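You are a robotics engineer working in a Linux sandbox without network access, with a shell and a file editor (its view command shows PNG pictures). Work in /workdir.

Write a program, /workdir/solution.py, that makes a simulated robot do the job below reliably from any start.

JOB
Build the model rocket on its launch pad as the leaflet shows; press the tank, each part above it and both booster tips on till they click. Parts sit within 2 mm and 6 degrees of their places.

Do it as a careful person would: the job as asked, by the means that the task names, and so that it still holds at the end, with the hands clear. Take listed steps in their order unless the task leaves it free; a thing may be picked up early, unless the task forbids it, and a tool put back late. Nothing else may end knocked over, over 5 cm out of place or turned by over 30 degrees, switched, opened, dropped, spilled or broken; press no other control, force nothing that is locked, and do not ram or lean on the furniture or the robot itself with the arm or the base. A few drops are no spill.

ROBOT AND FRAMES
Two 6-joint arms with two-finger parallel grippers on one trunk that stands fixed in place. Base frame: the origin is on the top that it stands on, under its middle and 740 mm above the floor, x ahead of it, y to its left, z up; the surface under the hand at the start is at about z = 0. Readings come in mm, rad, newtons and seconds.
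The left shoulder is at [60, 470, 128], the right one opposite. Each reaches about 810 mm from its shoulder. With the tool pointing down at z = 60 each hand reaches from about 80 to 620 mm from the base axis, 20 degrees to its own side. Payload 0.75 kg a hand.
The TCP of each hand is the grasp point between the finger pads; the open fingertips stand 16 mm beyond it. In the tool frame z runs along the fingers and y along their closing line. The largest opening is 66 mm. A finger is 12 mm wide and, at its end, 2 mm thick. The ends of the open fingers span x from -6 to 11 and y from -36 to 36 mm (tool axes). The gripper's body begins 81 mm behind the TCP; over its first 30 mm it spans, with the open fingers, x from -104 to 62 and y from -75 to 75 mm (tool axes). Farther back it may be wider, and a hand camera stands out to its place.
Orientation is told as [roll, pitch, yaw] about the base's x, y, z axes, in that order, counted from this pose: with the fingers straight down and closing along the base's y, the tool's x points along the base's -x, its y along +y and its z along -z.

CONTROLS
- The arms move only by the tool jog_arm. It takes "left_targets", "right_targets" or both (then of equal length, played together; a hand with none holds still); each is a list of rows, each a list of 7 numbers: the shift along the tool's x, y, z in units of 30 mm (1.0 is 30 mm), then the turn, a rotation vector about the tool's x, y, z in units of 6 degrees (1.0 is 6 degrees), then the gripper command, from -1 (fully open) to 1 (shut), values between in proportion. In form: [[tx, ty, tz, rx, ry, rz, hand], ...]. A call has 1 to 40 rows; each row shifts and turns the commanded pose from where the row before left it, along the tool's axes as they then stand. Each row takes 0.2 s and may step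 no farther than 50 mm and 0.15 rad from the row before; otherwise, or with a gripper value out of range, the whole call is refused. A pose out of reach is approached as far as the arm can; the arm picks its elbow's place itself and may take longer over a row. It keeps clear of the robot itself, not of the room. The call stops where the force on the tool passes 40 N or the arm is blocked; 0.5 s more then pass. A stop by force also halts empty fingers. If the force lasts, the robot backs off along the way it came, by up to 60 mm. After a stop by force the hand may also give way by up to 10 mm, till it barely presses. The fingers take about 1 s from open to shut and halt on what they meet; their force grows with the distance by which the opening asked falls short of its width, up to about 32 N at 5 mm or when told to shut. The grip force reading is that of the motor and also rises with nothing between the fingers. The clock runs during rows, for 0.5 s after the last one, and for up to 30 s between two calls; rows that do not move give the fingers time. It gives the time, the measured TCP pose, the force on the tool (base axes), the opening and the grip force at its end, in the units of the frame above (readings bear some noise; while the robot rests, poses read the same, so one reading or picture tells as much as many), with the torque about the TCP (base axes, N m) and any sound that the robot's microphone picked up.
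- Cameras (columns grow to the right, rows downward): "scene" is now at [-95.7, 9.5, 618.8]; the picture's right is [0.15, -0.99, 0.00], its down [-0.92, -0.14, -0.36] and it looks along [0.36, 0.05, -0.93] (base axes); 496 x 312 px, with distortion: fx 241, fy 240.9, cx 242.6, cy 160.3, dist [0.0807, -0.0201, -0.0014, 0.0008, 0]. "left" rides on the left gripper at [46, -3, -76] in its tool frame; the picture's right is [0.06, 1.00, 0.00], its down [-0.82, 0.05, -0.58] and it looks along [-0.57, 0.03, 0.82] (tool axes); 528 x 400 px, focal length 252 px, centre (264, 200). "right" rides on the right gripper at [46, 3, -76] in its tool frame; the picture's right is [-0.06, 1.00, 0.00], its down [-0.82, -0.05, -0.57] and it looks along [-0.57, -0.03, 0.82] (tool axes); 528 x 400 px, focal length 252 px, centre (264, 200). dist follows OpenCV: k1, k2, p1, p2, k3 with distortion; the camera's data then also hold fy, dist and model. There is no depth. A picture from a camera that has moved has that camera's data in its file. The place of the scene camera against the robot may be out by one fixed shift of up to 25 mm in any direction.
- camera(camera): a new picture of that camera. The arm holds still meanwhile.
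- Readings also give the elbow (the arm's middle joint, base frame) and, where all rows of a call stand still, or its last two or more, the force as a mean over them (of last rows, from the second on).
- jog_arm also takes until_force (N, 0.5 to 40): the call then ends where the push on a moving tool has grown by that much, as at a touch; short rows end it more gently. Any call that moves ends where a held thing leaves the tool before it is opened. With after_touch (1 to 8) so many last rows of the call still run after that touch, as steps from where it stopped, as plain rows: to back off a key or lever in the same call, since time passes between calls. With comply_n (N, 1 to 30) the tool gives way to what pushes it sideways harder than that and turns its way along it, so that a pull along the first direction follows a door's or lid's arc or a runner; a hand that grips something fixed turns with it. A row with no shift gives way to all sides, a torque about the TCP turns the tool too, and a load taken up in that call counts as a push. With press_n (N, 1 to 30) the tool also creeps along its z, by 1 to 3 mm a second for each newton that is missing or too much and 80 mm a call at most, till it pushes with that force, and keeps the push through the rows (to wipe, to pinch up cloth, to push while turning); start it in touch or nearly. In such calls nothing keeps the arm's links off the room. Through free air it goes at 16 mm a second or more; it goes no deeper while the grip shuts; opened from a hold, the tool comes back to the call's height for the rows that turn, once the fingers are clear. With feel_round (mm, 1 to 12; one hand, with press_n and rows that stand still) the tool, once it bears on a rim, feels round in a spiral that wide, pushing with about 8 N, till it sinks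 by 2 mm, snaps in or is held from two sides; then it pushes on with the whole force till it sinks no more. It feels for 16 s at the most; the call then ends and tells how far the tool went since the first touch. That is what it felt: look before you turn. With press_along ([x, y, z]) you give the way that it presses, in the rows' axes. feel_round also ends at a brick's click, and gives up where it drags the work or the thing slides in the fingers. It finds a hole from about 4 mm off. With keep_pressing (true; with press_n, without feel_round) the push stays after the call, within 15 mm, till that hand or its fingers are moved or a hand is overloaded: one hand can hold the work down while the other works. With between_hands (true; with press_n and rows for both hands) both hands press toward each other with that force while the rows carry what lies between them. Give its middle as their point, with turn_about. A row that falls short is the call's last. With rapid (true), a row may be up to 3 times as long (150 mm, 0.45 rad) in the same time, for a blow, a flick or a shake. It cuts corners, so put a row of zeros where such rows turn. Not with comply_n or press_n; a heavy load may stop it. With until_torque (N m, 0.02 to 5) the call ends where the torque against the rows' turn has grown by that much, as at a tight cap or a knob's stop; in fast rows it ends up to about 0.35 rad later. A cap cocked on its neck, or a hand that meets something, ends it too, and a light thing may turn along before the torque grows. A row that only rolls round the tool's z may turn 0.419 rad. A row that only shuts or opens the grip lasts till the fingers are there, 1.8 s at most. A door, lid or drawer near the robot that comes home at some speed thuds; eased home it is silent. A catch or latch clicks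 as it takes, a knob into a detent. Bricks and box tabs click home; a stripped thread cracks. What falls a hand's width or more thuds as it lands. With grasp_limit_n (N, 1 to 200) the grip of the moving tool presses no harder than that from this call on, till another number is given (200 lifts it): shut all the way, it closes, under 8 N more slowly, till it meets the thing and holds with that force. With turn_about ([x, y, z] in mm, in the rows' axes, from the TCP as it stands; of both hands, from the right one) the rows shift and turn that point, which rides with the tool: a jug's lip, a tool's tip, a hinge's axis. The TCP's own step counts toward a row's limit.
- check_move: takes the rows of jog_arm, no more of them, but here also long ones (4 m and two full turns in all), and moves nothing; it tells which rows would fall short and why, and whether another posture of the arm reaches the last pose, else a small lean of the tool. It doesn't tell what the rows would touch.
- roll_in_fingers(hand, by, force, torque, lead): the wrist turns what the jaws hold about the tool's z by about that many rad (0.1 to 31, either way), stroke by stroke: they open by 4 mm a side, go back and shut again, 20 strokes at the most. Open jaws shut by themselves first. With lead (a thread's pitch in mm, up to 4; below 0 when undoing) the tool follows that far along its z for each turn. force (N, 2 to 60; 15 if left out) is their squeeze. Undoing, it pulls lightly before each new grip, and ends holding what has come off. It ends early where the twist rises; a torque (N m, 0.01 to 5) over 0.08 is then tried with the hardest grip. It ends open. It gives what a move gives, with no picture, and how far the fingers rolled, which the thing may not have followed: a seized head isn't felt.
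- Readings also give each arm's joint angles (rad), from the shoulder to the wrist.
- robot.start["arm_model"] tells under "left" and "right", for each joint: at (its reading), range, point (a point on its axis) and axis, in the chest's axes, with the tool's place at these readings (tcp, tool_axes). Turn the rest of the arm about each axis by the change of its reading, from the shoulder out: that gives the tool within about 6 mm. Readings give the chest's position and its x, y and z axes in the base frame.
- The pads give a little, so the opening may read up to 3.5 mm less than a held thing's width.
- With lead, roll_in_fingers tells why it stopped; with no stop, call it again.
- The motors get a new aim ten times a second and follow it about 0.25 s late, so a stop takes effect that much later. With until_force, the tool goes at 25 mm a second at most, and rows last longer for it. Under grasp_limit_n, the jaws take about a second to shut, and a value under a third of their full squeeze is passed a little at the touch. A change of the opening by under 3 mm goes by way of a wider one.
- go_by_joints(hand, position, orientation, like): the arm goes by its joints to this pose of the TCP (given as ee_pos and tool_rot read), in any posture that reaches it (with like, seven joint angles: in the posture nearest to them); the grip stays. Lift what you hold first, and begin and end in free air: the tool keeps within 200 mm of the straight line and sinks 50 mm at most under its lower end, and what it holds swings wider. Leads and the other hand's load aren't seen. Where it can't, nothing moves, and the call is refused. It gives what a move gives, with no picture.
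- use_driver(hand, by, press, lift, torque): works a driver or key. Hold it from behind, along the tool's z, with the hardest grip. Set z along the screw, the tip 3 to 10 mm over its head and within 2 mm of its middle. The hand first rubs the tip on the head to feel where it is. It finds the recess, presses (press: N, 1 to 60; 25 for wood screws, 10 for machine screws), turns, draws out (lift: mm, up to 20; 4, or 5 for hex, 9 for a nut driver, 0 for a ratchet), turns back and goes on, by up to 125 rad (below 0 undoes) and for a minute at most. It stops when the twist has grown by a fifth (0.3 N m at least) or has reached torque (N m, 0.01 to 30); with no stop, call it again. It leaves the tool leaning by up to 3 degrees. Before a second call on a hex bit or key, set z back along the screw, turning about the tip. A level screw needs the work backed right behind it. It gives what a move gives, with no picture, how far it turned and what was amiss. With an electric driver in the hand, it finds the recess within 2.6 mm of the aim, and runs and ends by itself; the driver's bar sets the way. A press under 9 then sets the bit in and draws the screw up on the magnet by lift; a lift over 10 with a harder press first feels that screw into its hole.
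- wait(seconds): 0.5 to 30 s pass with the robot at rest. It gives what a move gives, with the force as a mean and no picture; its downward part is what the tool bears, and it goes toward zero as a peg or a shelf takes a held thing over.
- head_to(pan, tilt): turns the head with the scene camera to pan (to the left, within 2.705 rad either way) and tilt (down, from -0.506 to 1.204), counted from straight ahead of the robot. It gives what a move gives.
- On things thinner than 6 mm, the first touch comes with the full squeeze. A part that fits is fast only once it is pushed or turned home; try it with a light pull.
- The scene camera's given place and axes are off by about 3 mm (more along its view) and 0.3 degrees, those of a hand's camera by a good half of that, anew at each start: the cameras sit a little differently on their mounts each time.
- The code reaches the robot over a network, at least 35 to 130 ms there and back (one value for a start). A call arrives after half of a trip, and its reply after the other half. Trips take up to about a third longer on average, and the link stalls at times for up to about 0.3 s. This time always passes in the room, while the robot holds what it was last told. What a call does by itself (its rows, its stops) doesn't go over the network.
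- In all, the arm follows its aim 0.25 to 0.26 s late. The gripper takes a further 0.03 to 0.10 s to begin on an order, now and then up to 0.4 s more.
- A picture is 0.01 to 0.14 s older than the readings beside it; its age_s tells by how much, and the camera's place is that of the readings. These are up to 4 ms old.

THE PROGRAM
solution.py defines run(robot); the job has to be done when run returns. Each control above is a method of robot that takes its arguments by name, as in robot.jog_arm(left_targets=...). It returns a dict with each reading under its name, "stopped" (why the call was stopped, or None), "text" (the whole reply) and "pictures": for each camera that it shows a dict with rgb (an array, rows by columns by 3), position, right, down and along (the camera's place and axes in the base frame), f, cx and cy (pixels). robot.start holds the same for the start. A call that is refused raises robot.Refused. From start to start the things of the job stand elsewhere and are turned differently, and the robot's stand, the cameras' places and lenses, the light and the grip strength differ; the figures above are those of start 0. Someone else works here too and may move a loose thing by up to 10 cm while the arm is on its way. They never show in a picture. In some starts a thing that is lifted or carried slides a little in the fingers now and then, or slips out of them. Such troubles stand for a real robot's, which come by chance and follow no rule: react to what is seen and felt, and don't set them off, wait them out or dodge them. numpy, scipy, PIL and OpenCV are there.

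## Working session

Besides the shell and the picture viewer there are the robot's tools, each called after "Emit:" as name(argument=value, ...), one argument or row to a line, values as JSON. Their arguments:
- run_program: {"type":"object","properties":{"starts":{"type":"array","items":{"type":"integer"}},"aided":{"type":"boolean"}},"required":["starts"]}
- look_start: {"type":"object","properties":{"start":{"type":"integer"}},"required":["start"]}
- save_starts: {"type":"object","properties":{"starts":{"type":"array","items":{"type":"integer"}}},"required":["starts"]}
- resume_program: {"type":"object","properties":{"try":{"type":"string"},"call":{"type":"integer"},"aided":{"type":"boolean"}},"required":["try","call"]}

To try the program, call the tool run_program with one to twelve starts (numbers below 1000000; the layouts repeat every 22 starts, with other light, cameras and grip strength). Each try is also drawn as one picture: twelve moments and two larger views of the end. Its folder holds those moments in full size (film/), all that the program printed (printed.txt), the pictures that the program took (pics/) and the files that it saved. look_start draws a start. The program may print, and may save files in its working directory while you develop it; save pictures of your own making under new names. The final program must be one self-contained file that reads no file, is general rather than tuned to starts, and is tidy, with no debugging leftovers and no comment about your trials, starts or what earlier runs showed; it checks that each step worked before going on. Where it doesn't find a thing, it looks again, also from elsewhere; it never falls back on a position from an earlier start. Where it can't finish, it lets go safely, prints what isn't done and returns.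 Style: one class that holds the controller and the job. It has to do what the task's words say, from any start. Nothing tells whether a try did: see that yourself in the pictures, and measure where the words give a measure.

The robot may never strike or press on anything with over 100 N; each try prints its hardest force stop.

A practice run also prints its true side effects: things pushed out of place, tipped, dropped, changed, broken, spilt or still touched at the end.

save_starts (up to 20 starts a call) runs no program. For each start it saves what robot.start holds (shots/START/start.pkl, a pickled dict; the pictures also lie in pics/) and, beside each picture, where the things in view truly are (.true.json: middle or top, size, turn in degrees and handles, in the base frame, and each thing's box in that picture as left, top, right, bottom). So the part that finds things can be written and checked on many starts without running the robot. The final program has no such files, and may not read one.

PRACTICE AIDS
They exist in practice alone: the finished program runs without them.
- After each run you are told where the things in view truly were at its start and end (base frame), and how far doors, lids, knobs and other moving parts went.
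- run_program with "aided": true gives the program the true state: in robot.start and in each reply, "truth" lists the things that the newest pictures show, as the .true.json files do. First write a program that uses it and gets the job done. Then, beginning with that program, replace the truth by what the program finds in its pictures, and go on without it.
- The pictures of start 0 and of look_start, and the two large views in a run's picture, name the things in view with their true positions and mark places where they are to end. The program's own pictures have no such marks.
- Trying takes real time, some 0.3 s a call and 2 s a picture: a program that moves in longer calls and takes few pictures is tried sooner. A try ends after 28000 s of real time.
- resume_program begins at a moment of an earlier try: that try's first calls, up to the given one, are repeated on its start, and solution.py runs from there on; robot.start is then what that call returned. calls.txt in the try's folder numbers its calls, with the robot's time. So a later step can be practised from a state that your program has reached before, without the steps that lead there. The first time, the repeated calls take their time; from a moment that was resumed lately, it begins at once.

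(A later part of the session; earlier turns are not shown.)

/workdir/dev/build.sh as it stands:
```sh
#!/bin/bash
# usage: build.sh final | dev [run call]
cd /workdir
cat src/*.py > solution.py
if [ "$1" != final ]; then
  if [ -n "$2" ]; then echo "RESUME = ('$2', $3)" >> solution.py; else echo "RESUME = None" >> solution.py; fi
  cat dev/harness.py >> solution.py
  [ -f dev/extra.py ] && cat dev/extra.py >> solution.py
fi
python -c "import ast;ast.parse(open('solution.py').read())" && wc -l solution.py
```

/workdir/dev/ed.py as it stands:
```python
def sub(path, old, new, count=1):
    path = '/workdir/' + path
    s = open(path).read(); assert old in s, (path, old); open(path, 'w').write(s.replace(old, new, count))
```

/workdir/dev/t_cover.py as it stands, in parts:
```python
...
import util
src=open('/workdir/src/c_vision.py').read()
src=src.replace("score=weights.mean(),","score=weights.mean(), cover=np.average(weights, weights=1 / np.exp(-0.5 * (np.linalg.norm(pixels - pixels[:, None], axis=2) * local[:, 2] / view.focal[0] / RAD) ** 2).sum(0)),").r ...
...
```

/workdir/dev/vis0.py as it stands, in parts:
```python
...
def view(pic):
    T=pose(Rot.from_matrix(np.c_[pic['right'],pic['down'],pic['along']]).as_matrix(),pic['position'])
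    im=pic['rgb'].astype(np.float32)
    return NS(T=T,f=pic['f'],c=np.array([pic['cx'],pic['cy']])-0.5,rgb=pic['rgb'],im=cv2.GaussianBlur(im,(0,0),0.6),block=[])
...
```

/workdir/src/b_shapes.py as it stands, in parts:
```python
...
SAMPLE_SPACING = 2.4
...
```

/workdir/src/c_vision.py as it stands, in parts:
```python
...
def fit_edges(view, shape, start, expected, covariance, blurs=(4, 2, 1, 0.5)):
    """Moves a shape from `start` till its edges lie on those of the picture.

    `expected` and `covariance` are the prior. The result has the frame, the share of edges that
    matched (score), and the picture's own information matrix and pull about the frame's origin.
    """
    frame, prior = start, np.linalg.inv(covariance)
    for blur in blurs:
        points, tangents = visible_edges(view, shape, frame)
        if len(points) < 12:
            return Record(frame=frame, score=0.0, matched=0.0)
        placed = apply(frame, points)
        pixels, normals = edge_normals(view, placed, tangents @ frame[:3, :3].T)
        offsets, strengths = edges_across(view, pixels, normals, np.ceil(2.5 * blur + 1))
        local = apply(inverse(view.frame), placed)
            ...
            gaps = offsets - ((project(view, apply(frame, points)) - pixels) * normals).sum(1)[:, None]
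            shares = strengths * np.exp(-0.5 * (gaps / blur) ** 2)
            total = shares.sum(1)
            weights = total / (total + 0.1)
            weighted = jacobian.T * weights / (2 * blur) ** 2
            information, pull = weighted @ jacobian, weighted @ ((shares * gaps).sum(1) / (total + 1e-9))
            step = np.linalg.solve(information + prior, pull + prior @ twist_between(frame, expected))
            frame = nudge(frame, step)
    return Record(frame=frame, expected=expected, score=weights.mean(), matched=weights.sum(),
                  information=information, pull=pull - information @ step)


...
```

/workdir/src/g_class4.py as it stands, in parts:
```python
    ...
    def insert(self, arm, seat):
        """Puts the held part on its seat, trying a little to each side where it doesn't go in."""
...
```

```bash
cd /workdir; cat > /tmp/e.py <<'E'
import sys; sys.path.insert(0,'dev')
from ed import sub
sub('src/c_vision.py','''    return Record(frame=frame, expected=expected, score=weights.mean(), matched=weights.sum(),
                  information=information, pull=pull - information @ step)
''','''    apart = np.linalg.norm(pixels - pixels[:, None], axis=2) * local[:, 2] / view.focal[0]
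    crowding = np.exp(-2 * (apart / SAMPLE_SPACING) ** 2).sum(0)
    return Record(frame=frame, expected=expected, score=np.average(weights, weights=1 / crowding),
                  matched=weights.sum(), information=information, pull=pull - information @ step)
''')
sub('src/c_vision.py','''    `expected` and `covariance` are the prior. The result has the frame, the share of edges that
    matched (score), and the picture's own information matrix and pull about the frame's origin.
''','''    `expected` and `covariance` are the prior. The result has the frame, the share of edges that
    matched (score; samples that coincide in the picture count as one), and the picture's own
    information matrix and pull about the frame's origin.
''')
E
python /tmp/e.py; cd dev; python t_grip.py fin /tmp/v0.py > /tmp/o1 & python t_grip.py tip /tmp/v0.py > /tmp/o2;  python t_swing.py 0 > /tmp/o3; wait; cat /tmp/o1 /tmp/o2; grep -E "^tip|tank \[" /tmp/o3
```

```text
20 10 pitch med -0.23 >1: 1 slid 1 score 0.82 min 0.74 matched min 47 pair rms [4.12 0.35 2.54] pair>1 1
10 6 pitch med -0.39 >1: 0 slid 0 score 0.85 min 0.79 matched min 47 pair rms [0.07 0.39 0.08] pair>1 0
0 83 pitch med 0.14 >1: 6 slid 2 score 0.85 min 0.75 matched min 58 pair rms [0.25 0.13 0.31] pair>1 0
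-10 184 pitch med -0.04 >1: 21 slid 2 score 0.83 min 0.70 matched min 59 pair rms [0.61 0.25 0.76] pair>1 9
-20 8 pitch med 0.01 >1: 1 slid 0 score 0.83 min 0.73 matched min 57 pair rms [0.97 0.86 0.61] pair>1 1
-30 4 pitch med -0.72 >1: 2 slid 0 score 0.84 min 0.82 matched min 70 pair rms [0.14 0.   0.09] pair>1 0
[('01516', 122, -2.0), ('01516', 127, -2.2), ('01517', 112, -1.1), ('01517', 115, -1.3), ('01528', 439, -3.5), ('01724', 124, 1.7), ('01729', 87, 2.7), ('01729', 256, 2.0), ('01729', 260, 2.4), ('01731', 121, 1.5), ('01731', 124, 1.5), ('01732', 87, 1.8), ('01732', 161, 1.2), ('01732', 164, 1.1), ('01736', 158, 2.6), ('01736', 161, 2.9), ('01740', 197, 1.8), ('01741', 153, 1.2), ('01741', 157, 1.2), ('01748', 158, 1.3), ('01748', 161, 1.4), ('01750', 322, 1.8), ('02145', 216, 1.8), ('02153', 85, 2.2), ('02157', 161, 1.0), ('02158', 206, -1.3), ('02158', 209, -1.2), ('02159', 215, 1.9), ('02159', 218, 2.0), ('02166', 93, 2.9), ('02166', 96, 3.0)]
30 6 pitch med -4.29 >1: 4 slid 4 score 0.77 min 0.71 matched min 27 pair rms [0.23 0.18 0.11] pair>1 0
10 28 pitch med -1.30 >1: 28 slid 3 score 0.80 min 0.70 matched min 27 pair rms [0.09 0.04 0.21] pair>1 0
0 66 pitch med -0.84 >1: 18 slid 1 score 0.80 min 0.70 matched min 26 pair rms [0.07 0.05 0.19] pair>1 0
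-10 8 pitch med 0.08 >1: 3 slid 3 score 0.71 min 0.66 matched min 27 pair rms [1.6  0.29 4.81] pair>1 3
-20 16 pitch med -0.62 >1: 4 slid 4 score 0.79 min 0.65 matched min 23 pair rms [0.37 0.1  1.59] pair>1 0
[('01515', 366, -2.7), ('01515', 370, -1.3), ('01516', 362, -1.0), ('01516', 366, -1.1), ('01518', 488, -1.4), ('01518', 493, -1.5), ('01522', 372, -1.1), ('01522', 376, -1.2), ('01523', 409, -1.0), ('01525', 323, -1.1), ('01525', 326, -1.3), ('01525', 357, -1.5), ('01525', 360, -1.6), ('01534', 352, -1.2), ('01724', 397, -4.7), ('01724', 400, -4.9), ('01727', 379, -1.5), ('01729', 496, -1.3), ('01729', 499, -1.1), ('01731', 2315, -1.3), ('01731', 2319, -1.3), ('01732', 360, -1.2), ('01733', 337, -1.2), ('01733', 341, -1.2), ('01736', 366, -1.4), ('01736', 369, -1.4), ('01736', 405, -3.8), ('01736', 410, -3.9), ('01739', 387, -4.0), ('01739', 391, -4.5), ('01740', 386, -1.1), ('01741', 338, -1.0), ('01750', 498, -1.3), ('01750', 501, -1.1), ('02145', 390, 6.3), ('02147', 521, -1.4), ('02147', 524, -1.5), ('02153', 475, -1.1), ('02153', 478, -1.4), ('02157', 390, -3.9), ('02157', 393, -1.3), ('02158', 365, -1.4), ('02158', 407, -2.9), ('02159', 386, 5.5), ('02159', 389, -7.5), ('02160', 366, -1.3), ('02160', 369, -1.4), ('02166', 406, -1.1), ('02166', 409, -1.2), ('02170', 516, -1.1), ('02170', 555, -1.1), ('02170', 558, -1.4), ('02172', 425, -1.1), ('02172', 428, -1.2), ('02256', 389, -2.6), ('02256', 482, -4.3), ('02256', 485, -4.3)]
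017_start48 233 tank ['0.24/84/1', '0.26/122/5', '0.34/137/5', '0.76/157/29', '0.30/86/-43', '0.76/156/29']
021_start70 361 tank ['0.20/72/0', '0.22/107/1', '0.26/113/3', '0.73/148/29', '0.26/84/-37', '0.73/148/29']
021_start70 362 tank ['0.20/67/0', '0.22/104/2', '0.26/114/3', '0.73/148/29', '0.23/71/-49', '0.72/147/29']
tip -0.65 0.51/29/7 0.66/32/2 0.72/35/2 0.47/17/18 0.79/37/0 0.65/31/18
tip -0.25 0.44/14/4 0.80/30/0 0.80/30/1 0.66/26/5 0.81/32/1 0.62/27/12
tip 0.45 0.36/14/3 0.77/28/2 0.50/19/8 0.84/31/1 0.42/19/8 0.66/21/2
tip 0.0 0.84/33/0 0.84/33/0 0.84/34/2 0.70/37/6 0.84/34/2 0.72/32/7
tip 0.65 0.64/34/10 0.60/33/9 0.62/33/10 0.81/33/2 0.47/42/16 0.53/33/8
tip -0.25 0.43/22/1 0.64/35/2 0.80/29/0 0.66/25/4 0.70/25/2 0.61/26/8
tip 0.25 0.50/18/2 0.83/30/1 0.69/28/7 0.82/29/1 0.63/26/12 0.72/41/5
tip 0.0 0.78/32/0 0.79/33/0 0.79/34/0 0.78/33/0 0.79/34/1 0.64/22/6
```

```bash
cd /workdir; dev/build.sh dev; cd dev; python fake.py 5; cp -r ../src ../old/src_023
```

```text
1886 solution.py
The rocket is built.
```

Emit:
run_program(
  starts=[78,75,49,94,80,61,46,54,55,35,62,63],
)

```text
start 78: the program ran to its end; ended at 652 s after 538 calls; force stops 0; side effects: none; picture: runs/023_start78/film.png
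truly, at the start (base frame, mm): launch pad middle [137.0, -2.0, 18.0], turned -176.0 degrees; tail section middle [114.0, -226.0, 36.0], turned 93.0 degrees; fin middle [138.0, 264.0, 32.0], turned 0.0 degrees; fin middle [138.0, 218.0, 32.0], turned 0.0 degrees; fin middle [138.0, 172.0, 32.0], turned 0.0 degrees; fin middle [138.0, 126.0, 32.0], turned 0.0 degrees; booster middle [275.0, 108.0, 48.0], turned -161.0 degrees; booster middle [445.0, 284.0, 48.0], turned -107.0 degrees; fuel tank middle [54.0, -319.0, 34.0], turned -175.0 degrees; booster tip middle [204.0, 341.0, 15.0], turned -38.0 degrees; booster tip middle [2.0, 84.0, 15.0], turned -136.0 degrees; stage adapter middle [288.0, -51.0, 16.0], turned -130.0 degrees; upper stage middle [262.0, -156.0, 25.0], turned -28.0 degrees; nose cone middle [295.0, -321.0, 24.0], turned 105.0 degrees; leaflet middle [494.0, 8.0, 133.0], turned -86.0 degrees; booster stand middle [244.0, 245.0, 18.0], turned -90.0 degrees
truly, at the end (base frame, mm): launch pad middle [137.0, -2.0, 18.0], turned -176.0 degrees; tail section middle [137.0, -2.0, 52.0], turned -176.0 degrees; fin middle [169.0, -30.0, 49.0], turned -41.0 degrees; fin middle [165.0, 29.0, 49.0], turned 49.0 degrees; fin middle [110.0, -34.0, 49.0], turned -131.0 degrees; fin middle [105.0, 26.0, 49.0], turned 139.0 degrees; booster middle [96.0, -5.0, 78.0], turned 143.0 degrees; fuel tank middle [137.0, -2.0, 110.0], turned -176.0 degrees; booster tip middle [177.0, 0.0, 133.0], turned -5.0 degrees; booster tip middle [96.0, -6.0, 133.0], turned 156.0 degrees; stage adapter middle [137.0, -2.0, 150.0], turned -173.0 degrees; upper stage middle [137.0, -2.0, 181.0], turned -8.0 degrees; nose cone middle [137.0, -2.0, 220.0], turned 153.0 degrees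; booster stand middle [244.0, 245.0, 18.0], turned -90.0 degrees; fin rack middle [136.0, 207.0, 8.0], turned -90.0 degrees
The rocket is built.

start 75: the program ran to its end; ended at 745 s after 572 calls; force stops 0; side effects: none; picture: runs/023_start75/film.png
truly, at the start (base frame, mm): launch pad middle [172.0, -17.0, 18.0], turned -92.0 degrees; tail section middle [121.0, -146.0, 36.0], turned -137.0 degrees; fin middle [125.0, 264.0, 32.0], turned 0.0 degrees; fin middle [125.0, 218.0, 32.0], turned 0.0 degrees; fin middle [125.0, 172.0, 32.0], turned 0.0 degrees; fin middle [125.0, 126.0, 32.0], turned 0.0 degrees; booster middle [219.0, 101.0, 48.0], turned 126.0 degrees; booster middle [93.0, 360.0, 48.0], turned 122.0 degrees; fuel tank middle [64.0, -261.0, 34.0], turned 32.0 degrees; booster tip middle [298.0, -38.0, 15.0], turned 48.0 degrees; booster tip middle [42.0, 109.0, 15.0], turned -128.0 degrees; stage adapter middle [243.0, -178.0, 16.0], turned -16.0 degrees; upper stage middle [309.0, 81.0, 25.0], turned 11.0 degrees; nose cone middle [232.0, -390.0, 24.0], turned 95.0 degrees; booster stand middle [244.0, 245.0, 18.0], turned -90.0 degrees; leaflet middle [455.0, 62.0, 133.0], turned -91.0 degrees
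truly, at the end (base frame, mm): launch pad middle [172.0, -19.0, 18.0], turned -93.0 degrees; tail section middle [172.0, -19.0, 52.0], turned -93.0 degrees; fin middle [140.0, -47.0, 49.0], turned -138.0 degrees; fin middle [203.0, 9.0, 49.0], turned 42.0 degrees; fin middle [143.0, 12.0, 49.0], turned 132.0 degrees; booster middle [169.0, -60.0, 78.0], turned 141.0 degrees; booster middle [174.0, 22.0, 78.0], turned 97.0 degrees; fuel tank middle [172.0, -19.0, 110.0], turned -93.0 degrees; booster tip middle [169.0, -60.0, 133.0], turned 76.0 degrees; booster tip middle [174.0, 22.0, 133.0], turned -145.0 degrees; stage adapter middle [172.0, -19.0, 150.0], turned 72.0 degrees; upper stage middle [172.0, -19.0, 181.0], turned -25.0 degrees; nose cone middle [172.0, -19.0, 220.0], turned -164.0 degrees; booster stand middle [244.0, 245.0, 18.0], turned -90.0 degrees; fin rack middle [123.0, 205.0, 8.0], turned -89.0 degrees
Setback: the fin stands otherwise than was planned for.
Setback: the fin needs another grip to reach its seat.
The rocket is built.

start 49: the program ran to its end; ended at 706 s after 533 calls; force stops 0; side effects: none; picture: runs/023_start49/film.png
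truly, at the start (base frame, mm): launch pad middle [226.0, -30.0, 18.0], turned 27.0 degrees; tail section middle [30.0, -172.0, 36.0], turned -34.0 degrees; fin middle [138.0, 258.0, 32.0], turned -6.0 degrees; fin middle [133.0, 212.0, 32.0], turned -6.0 degrees; fin middle [128.0, 166.0, 32.0], turned -6.0 degrees; fin middle [123.0, 121.0, 32.0], turned -6.0 degrees; booster middle [316.0, 122.0, 48.0], turned -123.0 degrees; booster middle [44.0, 79.0, 48.0], turned 114.0 degrees; fuel tank middle [183.0, -354.0, 34.0], turned 81.0 degrees; booster tip middle [299.0, 346.0, 15.0], turned -35.0 degrees; booster tip middle [160.0, 371.0, 15.0], turned 153.0 degrees; stage adapter middle [341.0, -341.0, 16.0], turned 45.0 degrees; upper stage middle [298.0, -205.0, 25.0], turned 121.0 degrees; nose cone middle [51.0, -263.0, 24.0], turned 176.0 degrees; leaflet middle [483.0, 42.0, 133.0], turned -94.0 degrees; booster stand middle [244.0, 245.0, 18.0], turned -90.0 degrees
truly, at the end (base frame, mm): launch pad middle [225.0, -31.0, 18.0], turned 26.0 degrees; tail section middle [225.0, -31.0, 52.0], turned 26.0 degrees; fin middle [239.0, 8.0, 49.0], turned 71.0 degrees; fin middle [265.0, -45.0, 49.0], turned -19.0 degrees; fin middle [186.0, -18.0, 49.0], turned 161.0 degrees; fin middle [211.0, -71.0, 49.0], turned -110.0 degrees; booster middle [190.0, -50.0, 78.0], turned -120.0 degrees; fuel tank middle [225.0, -31.0, 110.0], turned -154.0 degrees; booster tip middle [190.0, -50.0, 133.0], turned -155.0 degrees; booster tip middle [261.0, -14.0, 133.0], turned -123.0 degrees; stage adapter middle [225.0, -31.0, 150.0], turned -105.0 degrees; upper stage middle [225.0, -31.0, 181.0], turned 133.0 degrees; nose cone middle [225.0, -31.0, 220.0], turned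 111.0 degrees; booster stand middle [244.0, 245.0, 18.0], turned -90.0 degrees; fin rack middle [129.0, 197.0, 8.0], turned -95.0 degrees
The rocket is built.

start 94: the program ran to its end; ended at 734 s after 602 calls; force stops 0; side effects: none; picture: runs/023_start94/film.png
truly, at the start (base frame, mm): launch pad middle [148.0, -90.0, 18.0], turned -98.0 degrees; tail section middle [-81.0, -295.0, 36.0], turned -87.0 degrees; fin middle [65.0, 230.0, 32.0], turned -2.0 degrees; fin middle [63.0, 184.0, 32.0], turned -2.0 degrees; fin middle [61.0, 138.0, 32.0], turned -2.0 degrees; fin middle [60.0, 92.0, 32.0], turned -2.0 degrees; booster middle [280.0, 72.0, 48.0], turned -117.0 degrees; booster middle [377.0, 188.0, 48.0], turned 85.0 degrees; fuel tank middle [-46.0, -162.0, 34.0], turned -63.0 degrees; booster tip middle [299.0, -178.0, 15.0], turned 164.0 degrees; booster tip middle [147.0, 64.0, 15.0], turned -91.0 degrees; stage adapter middle [139.0, -241.0, 16.0], turned -165.0 degrees; upper stage middle [325.0, -423.0, 25.0], turned 177.0 degrees; nose cone middle [245.0, -395.0, 24.0], turned -10.0 degrees; leaflet middle [439.0, -125.0, 133.0], turned -92.0 degrees; booster stand middle [194.0, 195.0, 18.0], turned -90.0 degrees
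truly, at the end (base frame, mm): launch pad middle [148.0, -91.0, 18.0], turned -98.0 degrees; tail section middle [147.0, -91.0, 52.0], turned -98.0 degrees; fin middle [114.0, -117.0, 49.0], turned -143.0 degrees; fin middle [181.0, -66.0, 49.0], turned 37.0 degrees; fin middle [122.0, -58.0, 49.0], turned 127.0 degrees; fin middle [173.0, -125.0, 49.0], turned -53.0 degrees; booster middle [142.0, -131.0, 78.0], turned -88.0 degrees; booster middle [153.0, -51.0, 78.0], turned -135.0 degrees; fuel tank middle [147.0, -91.0, 110.0], turned -98.0 degrees; booster tip middle [153.0, -51.0, 133.0], turned -147.0 degrees; booster tip middle [142.0, -131.0, 134.0], turned -94.0 degrees; stage adapter middle [147.0, -91.0, 150.0], turned -115.0 degrees; upper stage middle [147.0, -91.0, 181.0], turned -103.0 degrees; nose cone middle [147.0, -91.0, 220.0], turned 55.0 degrees; booster stand middle [194.0, 195.0, 18.0], turned -90.0 degrees; leaflet middle [439.0, -125.0, 133.0], turned -92.0 degrees
Setback: the tail is not where it was.
Setback: the fin needs another grip to reach its seat.
The rocket is built.

start 80: the program ran to its end; ended at 822 s after 614 calls; force stops 0; side effects: none; picture: runs/023_start80/film.png
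truly, at the start (base frame, mm): launch pad middle [223.0, -5.0, 18.0], turned 37.0 degrees; tail section middle [57.0, -130.0, 36.0], turned -163.0 degrees; fin middle [114.0, 337.0, 32.0], turned 0.0 degrees; fin middle [114.0, 291.0, 32.0], turned 0.0 degrees; fin middle [114.0, 245.0, 32.0], turned 0.0 degrees; fin middle [115.0, 199.0, 32.0], turned 0.0 degrees; booster middle [372.0, 410.0, 48.0], turned 146.0 degrees; booster middle [300.0, 454.0, 48.0], turned -74.0 degrees; fuel tank middle [168.0, -182.0, 34.0], turned -15.0 degrees; booster tip middle [70.0, 63.0, 15.0], turned -68.0 degrees; booster tip middle [-21.0, 229.0, 15.0], turned 17.0 degrees; stage adapter middle [230.0, -290.0, 16.0], turned 118.0 degrees; upper stage middle [428.0, -223.0, 25.0], turned 170.0 degrees; nose cone middle [319.0, -247.0, 24.0], turned 129.0 degrees; leaflet middle [465.0, 132.0, 133.0], turned -82.0 degrees; booster stand middle [244.0, 345.0, 18.0], turned -90.0 degrees
truly, at the end (base frame, mm): launch pad middle [222.0, -4.0, 18.0], turned 37.0 degrees; tail section middle [222.0, -4.0, 52.0], turned -142.0 degrees; fin middle [228.0, 38.0, 49.0], turned 83.0 degrees; fin middle [264.0, -10.0, 49.0], turned -7.0 degrees; fin middle [217.0, -46.0, 49.0], turned -97.0 degrees; fin middle [181.0, 1.0, 49.0], turned 173.0 degrees; booster middle [191.0, -29.0, 78.0], turned -161.0 degrees; booster middle [254.0, 21.0, 78.0], turned 134.0 degrees; fuel tank middle [222.0, -4.0, 110.0], turned 38.0 degrees; booster tip middle [190.0, -29.0, 133.0], turned -60.0 degrees; booster tip middle [254.0, 21.0, 133.0], turned 163.0 degrees; stage adapter middle [222.0, -4.0, 150.0], turned 161.0 degrees; upper stage middle [222.0, -4.0, 181.0], turned -151.0 degrees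; nose cone middle [222.0, -4.0, 220.0], turned 152.0 degrees; booster stand middle [244.0, 345.0, 18.0], turned -90.0 degrees; fin rack middle [113.0, 276.0, 8.0], turned -90.0 degrees
Setback: the fin stands otherwise than was planned for.
Setback: the fin is not where it was.
Setback: the left arm stopped short.
Setback: the left arm stopped short.
The rocket is built.

start 61: the program ran to its end; ended at 860 s after 697 calls; force stops 0; side effects: none; picture: runs/023_start61/film.png
truly, at the start (base frame, mm): launch pad middle [126.0, -172.0, 18.0], turned 138.0 degrees; tail section middle [218.0, -321.0, 36.0], turned 81.0 degrees; fin middle [101.0, 123.0, 32.0], turned 15.0 degrees; fin middle [113.0, 78.0, 32.0], turned 15.0 degrees; fin middle [125.0, 34.0, 32.0], turned 15.0 degrees; fin middle [136.0, -11.0, 32.0], turned 15.0 degrees; booster middle [328.0, 66.0, 48.0], turned 29.0 degrees; booster middle [236.0, 32.0, 48.0], turned 13.0 degrees; fuel tank middle [224.0, -444.0, 34.0], turned 43.0 degrees; booster tip middle [297.0, -234.0, 15.0], turned 19.0 degrees; booster tip middle [397.0, 159.0, 15.0], turned -80.0 degrees; stage adapter middle [335.0, -369.0, 16.0], turned -43.0 degrees; upper stage middle [94.0, -338.0, 25.0], turned 66.0 degrees; nose cone middle [331.0, -153.0, 24.0], turned 90.0 degrees; booster stand middle [244.0, 145.0, 18.0], turned -90.0 degrees; fin rack middle [118.0, 56.0, 8.0], turned -75.0 degrees
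truly, at the end (base frame, mm): launch pad middle [125.0, -174.0, 18.0], turned 138.0 degrees; tail section middle [125.0, -174.0, 52.0], turned 139.0 degrees; fin middle [122.0, -132.0, 49.0], turned 94.0 degrees; fin middle [167.0, -171.0, 49.0], turned 4.0 degrees; fin middle [83.0, -177.0, 49.0], turned -176.0 degrees; fin middle [128.0, -216.0, 49.0], turned -86.0 degrees; booster middle [95.0, -148.0, 78.0], turned -87.0 degrees; fuel tank middle [125.0, -174.0, 110.0], turned 140.0 degrees; booster tip middle [156.0, -200.0, 133.0], turned -68.0 degrees; booster tip middle [95.0, -148.0, 133.0], turned 27.0 degrees; stage adapter middle [125.0, -174.0, 150.0], turned 52.0 degrees; upper stage middle [125.0, -174.0, 181.0], turned 80.0 degrees; nose cone middle [125.0, -174.0, 220.0], turned 135.0 degrees; leaflet middle [495.0, -152.0, 133.0], turned -87.0 degrees; booster stand middle [244.0, 145.0, 18.0], turned -90.0 degrees
Setback: the booster does not go on.
The rocket is built.

start 46: the program ran to its end; ended at 739 s after 558 calls; force stops 0; side effects: none; picture: runs/023_start46/film.png
truly, at the start (base frame, mm): launch pad middle [174.0, -52.0, 18.0], turned -96.0 degrees; tail section middle [313.0, -161.0, 36.0], turned -151.0 degrees; fin middle [103.0, 220.0, 32.0], turned 1.0 degrees; fin middle [104.0, 174.0, 32.0], turned 1.0 degrees; fin middle [105.0, 128.0, 32.0], turned 1.0 degrees; fin middle [106.0, 82.0, 32.0], turned 1.0 degrees; booster middle [3.0, 189.0, 48.0], turned 84.0 degrees; booster middle [288.0, 99.0, 48.0], turned 73.0 degrees; fuel tank middle [161.0, -220.0, 34.0], turned -65.0 degrees; booster tip middle [177.0, 199.0, 15.0], turned 76.0 degrees; booster tip middle [158.0, 362.0, 15.0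], turned -159.0 degrees; stage adapter middle [307.0, -244.0, 16.0], turned -173.0 degrees; upper stage middle [313.0, -57.0, 25.0], turned 0.0 degrees; nose cone middle [271.0, -381.0, 24.0], turned 174.0 degrees; leaflet middle [469.0, 26.0, 133.0], turned -92.0 degrees; fin rack middle [103.0, 151.0, 8.0], turned -89.0 degrees
truly, at the end (base frame, mm): launch pad middle [173.0, -55.0, 18.0], turned -95.0 degrees; tail section middle [173.0, -55.0, 52.0], turned -96.0 degrees; fin middle [146.0, -23.0, 49.0], turned 130.0 degrees; fin middle [141.0, -82.0, 49.0], turned -141.0 degrees; booster middle [177.0, -15.0, 78.0], turned 90.0 degrees; booster middle [169.0, -95.0, 78.0], turned 98.0 degrees; fuel tank middle [173.0, -55.0, 110.0], turned -95.0 degrees; booster tip middle [169.0, -95.0, 133.0], turned 38.0 degrees; booster tip middle [177.0, -15.0, 133.0], turned -34.0 degrees; stage adapter middle [173.0, -55.0, 150.0], turned -161.0 degrees; upper stage middle [173.0, -55.0, 181.0], turned 11.0 degrees; nose cone middle [173.0, -55.0, 220.0], turned -133.0 degrees; booster stand middle [244.0, 245.0, 18.0], turned -90.0 degrees; fin rack middle [103.0, 156.0, 8.0], turned -89.0 degrees
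Setback: the fin needs another grip to reach its seat.
The rocket is built.

start 54: the program ran to its end; ended at 652 s after 522 calls; force stops 0; side effects: none; picture: runs/023_start54/film.png
truly, at the start (base frame, mm): launch pad middle [150.0, -13.0, 18.0], turned -86.0 degrees; tail section middle [43.0, -265.0, 36.0], turned -85.0 degrees; fin middle [115.0, 253.0, 32.0], turned -22.0 degrees; fin middle [98.0, 210.0, 32.0], turned -22.0 degrees; fin middle [80.0, 168.0, 32.0], turned -22.0 degrees; fin middle [63.0, 125.0, 32.0], turned -22.0 degrees; booster middle [335.0, 221.0, 48.0], turned -172.0 degrees; booster middle [220.0, 134.0, 48.0], turned 81.0 degrees; fuel tank middle [368.0, -415.0, 34.0], turned -58.0 degrees; booster tip middle [268.0, -56.0, 15.0], turned -114.0 degrees; booster tip middle [112.0, 332.0, 15.0], turned 13.0 degrees; stage adapter middle [286.0, 78.0, 16.0], turned -113.0 degrees; upper stage middle [80.0, -336.0, 25.0], turned 171.0 degrees; nose cone middle [232.0, -262.0, 24.0], turned 174.0 degrees; leaflet middle [480.0, 67.0, 133.0], turned -87.0 degrees; booster stand middle [244.0, 245.0, 18.0], turned -90.0 degrees
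truly, at the end (base frame, mm): launch pad middle [150.0, -14.0, 18.0], turned -86.0 degrees; tail section middle [150.0, -14.0, 52.0], turned -86.0 degrees; fin middle [122.0, -46.0, 49.0], turned -131.0 degrees; fin middle [177.0, 18.0, 49.0], turned 49.0 degrees; fin middle [118.0, 13.0, 49.0], turned 139.0 degrees; booster middle [146.0, 26.0, 78.0], turned -36.0 degrees; booster middle [153.0, -54.0, 78.0], turned 83.0 degrees; fuel tank middle [150.0, -14.0, 110.0], turned -86.0 degrees; booster tip middle [153.0, -54.0, 133.0], turned -95.0 degrees; booster tip middle [146.0, 26.0, 134.0], turned -27.0 degrees; stage adapter middle [150.0, -14.0, 150.0], turned -128.0 degrees; upper stage middle [150.0, -14.0, 181.0], turned -119.0 degrees; nose cone middle [150.0, -14.0, 220.0], turned -120.0 degrees; booster stand middle [244.0, 245.0, 18.0], turned -90.0 degrees; fin rack middle [90.0, 196.0, 8.0], turned -111.0 degrees
The rocket is built.

start 55: the program ran to its end; ended at 649 s after 528 calls; force stops 0; side effects: none; picture: runs/023_start55/film.png
truly, at the start (base frame, mm): launch pad middle [163.0, 22.0, 18.0], turned -106.0 degrees; tail section middle [308.0, -100.0, 36.0], turned 86.0 degrees; fin middle [140.0, 330.0, 32.0], turned 5.0 degrees; fin middle [144.0, 284.0, 32.0], turned 5.0 degrees; fin middle [148.0, 238.0, 32.0], turned 5.0 degrees; fin middle [152.0, 192.0, 32.0], turned 5.0 degrees; booster middle [280.0, 440.0, 48.0], turned -41.0 degrees; booster middle [316.0, 351.0, 48.0], turned 13.0 degrees; fuel tank middle [81.0, -136.0, 34.0], turned 15.0 degrees; booster tip middle [323.0, 149.0, 15.0], turned -36.0 degrees; booster tip middle [52.0, 259.0, 15.0], turned -85.0 degrees; stage adapter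 middle [313.0, 27.0, 16.0], turned -123.0 degrees; upper stage middle [230.0, -166.0, 25.0], turned -65.0 degrees; nose cone middle [294.0, -188.0, 24.0], turned 2.0 degrees; booster stand middle [244.0, 295.0, 18.0], turned -90.0 degrees; fin rack middle [145.0, 261.0, 8.0], turned -85.0 degrees
truly, at the end (base frame, mm): launch pad middle [162.0, 25.0, 18.0], turned -106.0 degrees; tail section middle [162.0, 25.0, 52.0], turned 74.0 degrees; fin middle [142.0, 62.0, 49.0], turned 119.0 degrees; fin middle [199.0, 45.0, 49.0], turned 29.0 degrees; fin middle [125.0, 5.0, 49.0], turned -151.0 degrees; booster middle [174.0, 64.0, 78.0], turned -144.0 degrees; booster middle [151.0, -14.0, 78.0], turned -55.0 degrees; fuel tank middle [162.0, 25.0, 110.0], turned 74.0 degrees; booster tip middle [174.0, 64.0, 133.0], turned -81.0 degrees; booster tip middle [151.0, -14.0, 133.0], turned -76.0 degrees; stage adapter middle [162.0, 25.0, 150.0], turned -139.0 degrees; upper stage middle [162.0, 25.0, 181.0], turned -49.0 degrees; nose cone middle [162.0, 25.0, 220.0], turned 30.0 degrees; booster stand middle [244.0, 295.0, 18.0], turned -90.0 degrees; fin rack middle [144.0, 270.0, 8.0], turned -84.0 degrees
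The rocket is built.

start 35: the program ran to its end; ended at 2936 s after 2545 calls; force stops 1, the hardest at 49 N; side effects: none; picture: runs/023_start35/film.png
truly, at the start (base frame, mm): launch pad middle [234.0, 47.0, 18.0], turned -36.0 degrees; tail section middle [-2.0, -147.0, 36.0], turned 16.0 degrees; fin middle [69.0, 279.0, 32.0], turned -32.0 degrees; fin middle [45.0, 240.0, 32.0], turned -32.0 degrees; fin middle [21.0, 201.0, 32.0], turned -32.0 degrees; fin middle [-3.0, 162.0, 32.0], turned -32.0 degrees; booster middle [168.0, 245.0, 48.0], turned -162.0 degrees; booster middle [264.0, 230.0, 48.0], turned -149.0 degrees; fuel tank middle [178.0, -229.0, 34.0], turned 125.0 degrees; booster tip middle [236.0, -135.0, 15.0], turned 6.0 degrees; booster tip middle [315.0, 219.0, 15.0], turned 175.0 degrees; stage adapter middle [292.0, -270.0, 16.0], turned -44.0 degrees; upper stage middle [124.0, -131.0, 25.0], turned 12.0 degrees; nose cone middle [83.0, -206.0, 24.0], turned 133.0 degrees; leaflet middle [485.0, 25.0, 133.0], turned -90.0 degrees; booster stand middle [244.0, 345.0, 18.0], turned -90.0 degrees
truly, at the end (base frame, mm): launch pad middle [195.0, -17.0, 18.0], turned -93.0 degrees; tail section middle [195.0, -17.0, 52.0], turned -93.0 degrees; fin middle [164.0, -45.0, 49.0], turned -138.0 degrees; fin middle [167.0, 14.0, 49.0], turned 132.0 degrees; booster middle [327.0, -69.0, 13.0], turned 165.0 degrees; booster middle [198.0, 22.0, 78.0], turned 154.0 degrees; fuel tank middle [195.0, -17.0, 110.0], turned 87.0 degrees; booster tip middle [284.0, 90.0, 15.0], turned 38.0 degrees; booster tip middle [198.0, 22.0, 133.0], turned 109.0 degrees; stage adapter middle [292.0, -270.0, 16.0],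 turned -44.0 degrees; upper stage middle [124.0, -131.0, 25.0], turned 12.0 degrees; nose cone middle [83.0, -206.0, 24.0], turned 133.0 degrees; booster stand middle [244.0, 345.0, 18.0], turned -90.0 degrees; fin rack middle [35.0, 228.0, 8.0], turned -121.0 degrees
Setback: the right arm stopped short.
Setback: the tip does not go on.
Setback: the tip does not go on.
Setback: the tip does not go on.
Setback: the tip does not go on.
Setback: the tip does not go on.
Setback: the tip does not go on.
Setback: the tip does not go on.
Setback: the tip does not go on.
Setback: the tip does not go on.
Setback: the tip does not go on.
Setback: the tip does not go on.
Setback: the tip is not where it was.
Setback: the tip does not go on.
Setback: the tip does not go on.
Setback: the launch pad is not to be seen.
Setback: the launch pad is not to be seen.
Setback: the launch pad is not to be seen.
Setback: the launch pad is not to be seen.
Setback: the launch pad is not to be seen.
Not done: tip, adapter, upper stage, nose.

start 62: the program ran to its end; ended at 655 s after 524 calls; force stops 0; side effects: none; picture: runs/023_start62/film.png
truly, at the start (base frame, mm): launch pad middle [146.0, 1.0, 18.0], turned -89.0 degrees; tail section middle [213.0, -214.0, 36.0], turned -138.0 degrees; fin middle [85.0, 268.0, 32.0], turned 13.0 degrees; fin middle [95.0, 224.0, 32.0], turned 13.0 degrees; fin middle [106.0, 179.0, 32.0], turned 13.0 degrees; fin middle [116.0, 134.0, 32.0], turned 13.0 degrees; booster middle [317.0, 172.0, 48.0], turned 89.0 degrees; booster middle [185.0, 215.0, 48.0], turned 90.0 degrees; fuel tank middle [301.0, 64.0, 34.0], turned 61.0 degrees; booster tip middle [293.0, -153.0, 15.0], turned -118.0 degrees; booster tip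 middle [348.0, 237.0, 15.0], turned -83.0 degrees; stage adapter middle [47.0, -242.0, 16.0], turned 166.0 degrees; upper stage middle [166.0, -352.0, 25.0], turned 68.0 degrees; nose cone middle [302.0, -264.0, 24.0], turned -113.0 degrees; leaflet middle [500.0, 61.0, 133.0], turned -90.0 degrees; booster stand middle [244.0, 245.0, 18.0], turned -90.0 degrees
truly, at the end (base frame, mm): launch pad middle [146.0, 1.0, 18.0], turned -89.0 degrees; tail section middle [146.0, 1.0, 52.0], turned -89.0 degrees; fin middle [116.0, 30.0, 49.0], turned 136.0 degrees; fin middle [176.0, 31.0, 49.0], turned 46.0 degrees; fin middle [117.0, -29.0, 49.0], turned -134.0 degrees; booster middle [147.0, -40.0, 78.0], turned 43.0 degrees; booster middle [146.0, 41.0, 78.0], turned 67.0 degrees; fuel tank middle [146.0, 1.0, 110.0], turned 91.0 degrees; booster tip middle [147.0, -40.0, 133.0], turned -98.0 degrees; booster tip middle [146.0, 41.0, 133.0], turned -138.0 degrees; stage adapter middle [146.0, 1.0, 150.0], turned 120.0 degrees; upper stage middle [146.0, 1.0, 181.0], turned -155.0 degrees; nose cone middle [146.0, 1.0, 220.0], turned -68.0 degrees; booster stand middle [244.0, 245.0, 18.0], turned -90.0 degrees; fin rack middle [98.0, 209.0, 8.0], turned -77.0 degrees
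Setback: the tip is not where it was.
The rocket is built.

start 63: the program ran to its end; ended at 736 s after 570 calls; force stops 0; side effects: none; picture: runs/023_start63/film.png
truly, at the start (base frame, mm): launch pad middle [173.0, -17.0, 18.0], turned -81.0 degrees; tail section middle [306.0, -287.0, 36.0], turned -164.0 degrees; fin middle [56.0, 249.0, 32.0], turned -2.0 degrees; fin middle [54.0, 203.0, 32.0], turned -2.0 degrees; fin middle [52.0, 157.0, 32.0], turned -2.0 degrees; fin middle [50.0, 111.0, 32.0], turned -2.0 degrees; booster middle [120.0, 315.0, 48.0], turned 115.0 degrees; booster middle [345.0, 313.0, 48.0], turned -130.0 degrees; fuel tank middle [21.0, -298.0, 34.0], turned -148.0 degrees; booster tip middle [212.0, -235.0, 15.0], turned 143.0 degrees; booster tip middle [305.0, 132.0, 15.0], turned 81.0 degrees; stage adapter middle [314.0, -19.0, 16.0], turned 56.0 degrees; upper stage middle [270.0, -136.0, 25.0], turned -91.0 degrees; nose cone middle [257.0, -416.0, 24.0], turned -134.0 degrees; booster stand middle [244.0, 245.0, 18.0], turned -90.0 degrees; leaflet middle [485.0, 10.0, 133.0], turned -94.0 degrees
truly, at the end (base frame, mm): launch pad middle [173.0, -17.0, 18.0], turned -81.0 degrees; tail section middle [173.0, -17.0, 52.0], turned -81.0 degrees; fin middle [198.0, 17.0, 49.0], turned 54.0 degrees; fin middle [139.0, 7.0, 49.0], turned 144.0 degrees; fin middle [149.0, -51.0, 49.0], turned -126.0 degrees; booster middle [179.0, -58.0, 78.0], turned 111.0 degrees; booster middle [168.0, 23.0, 78.0], turned 172.0 degrees; fuel tank middle [173.0, -17.0, 110.0], turned -81.0 degrees; booster tip middle [179.0, -57.0, 133.0], turned -162.0 degrees; booster tip middle [168.0, 23.0, 133.0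], turned 58.0 degrees; stage adapter middle [173.0, -17.0, 150.0], turned 26.0 degrees; upper stage middle [173.0, -17.0, 181.0], turned -66.0 degrees; nose cone middle [173.0, -17.0, 220.0], turned -49.0 degrees; booster stand middle [244.0, 245.0, 18.0], turned -90.0 degrees; fin rack middle [52.0, 186.0, 8.0], turned -93.0 degrees
Setback: the fin needs another grip to reach its seat.
The rocket is built.
```

```bash
cd /workdir; ls; ls runs | tail -20; wc -l src/*.py; cat runs/023_start35/printed.txt | head -80
```

```text
dev
old
pics
runs
shots
solution.py
src
start0
021_start57
021_start58
021_start59
021_start60
021_start66
021_start70
021_start72
022_start56
023_start35
023_start46
023_start49
023_start54
023_start55
023_start61
023_start62
023_start63
023_start75
023_start78
023_start80
023_start94
   81 src/a_geometry.py
  249 src/b_shapes.py
  191 src/c_vision.py
  119 src/d_colour.py
   91 src/e_kinematics.py
  187 src/f_tables.py
  224 src/g_class1.py
  257 src/g_class2.py
  103 src/g_class3.py
  268 src/g_class4.py
 1770 total
Setback: the right arm stopped short.
Setback: the tip does not go on.
Setback: the tip does not go on.
Setback: the tip does not go on.
Setback: the tip does not go on.
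Setback: the tip does not go on.
Setback: the tip does not go on.
Setback: the tip does not go on.
Setback: the tip does not go on.
Setback: the tip does not go on.
Setback: the tip does not go on.
Setback: the tip does not go on.
Setback: the tip is not where it was.
Setback: the tip does not go on.
Setback: the tip does not go on.
Setback: the launch pad is not to be seen.
Setback: the launch pad is not to be seen.
Setback: the launch pad is not to be seen.
Setback: the launch pad is not to be seen.
Setback: the launch pad is not to be seen.
Not done: tip, adapter, upper stage, nose.
```

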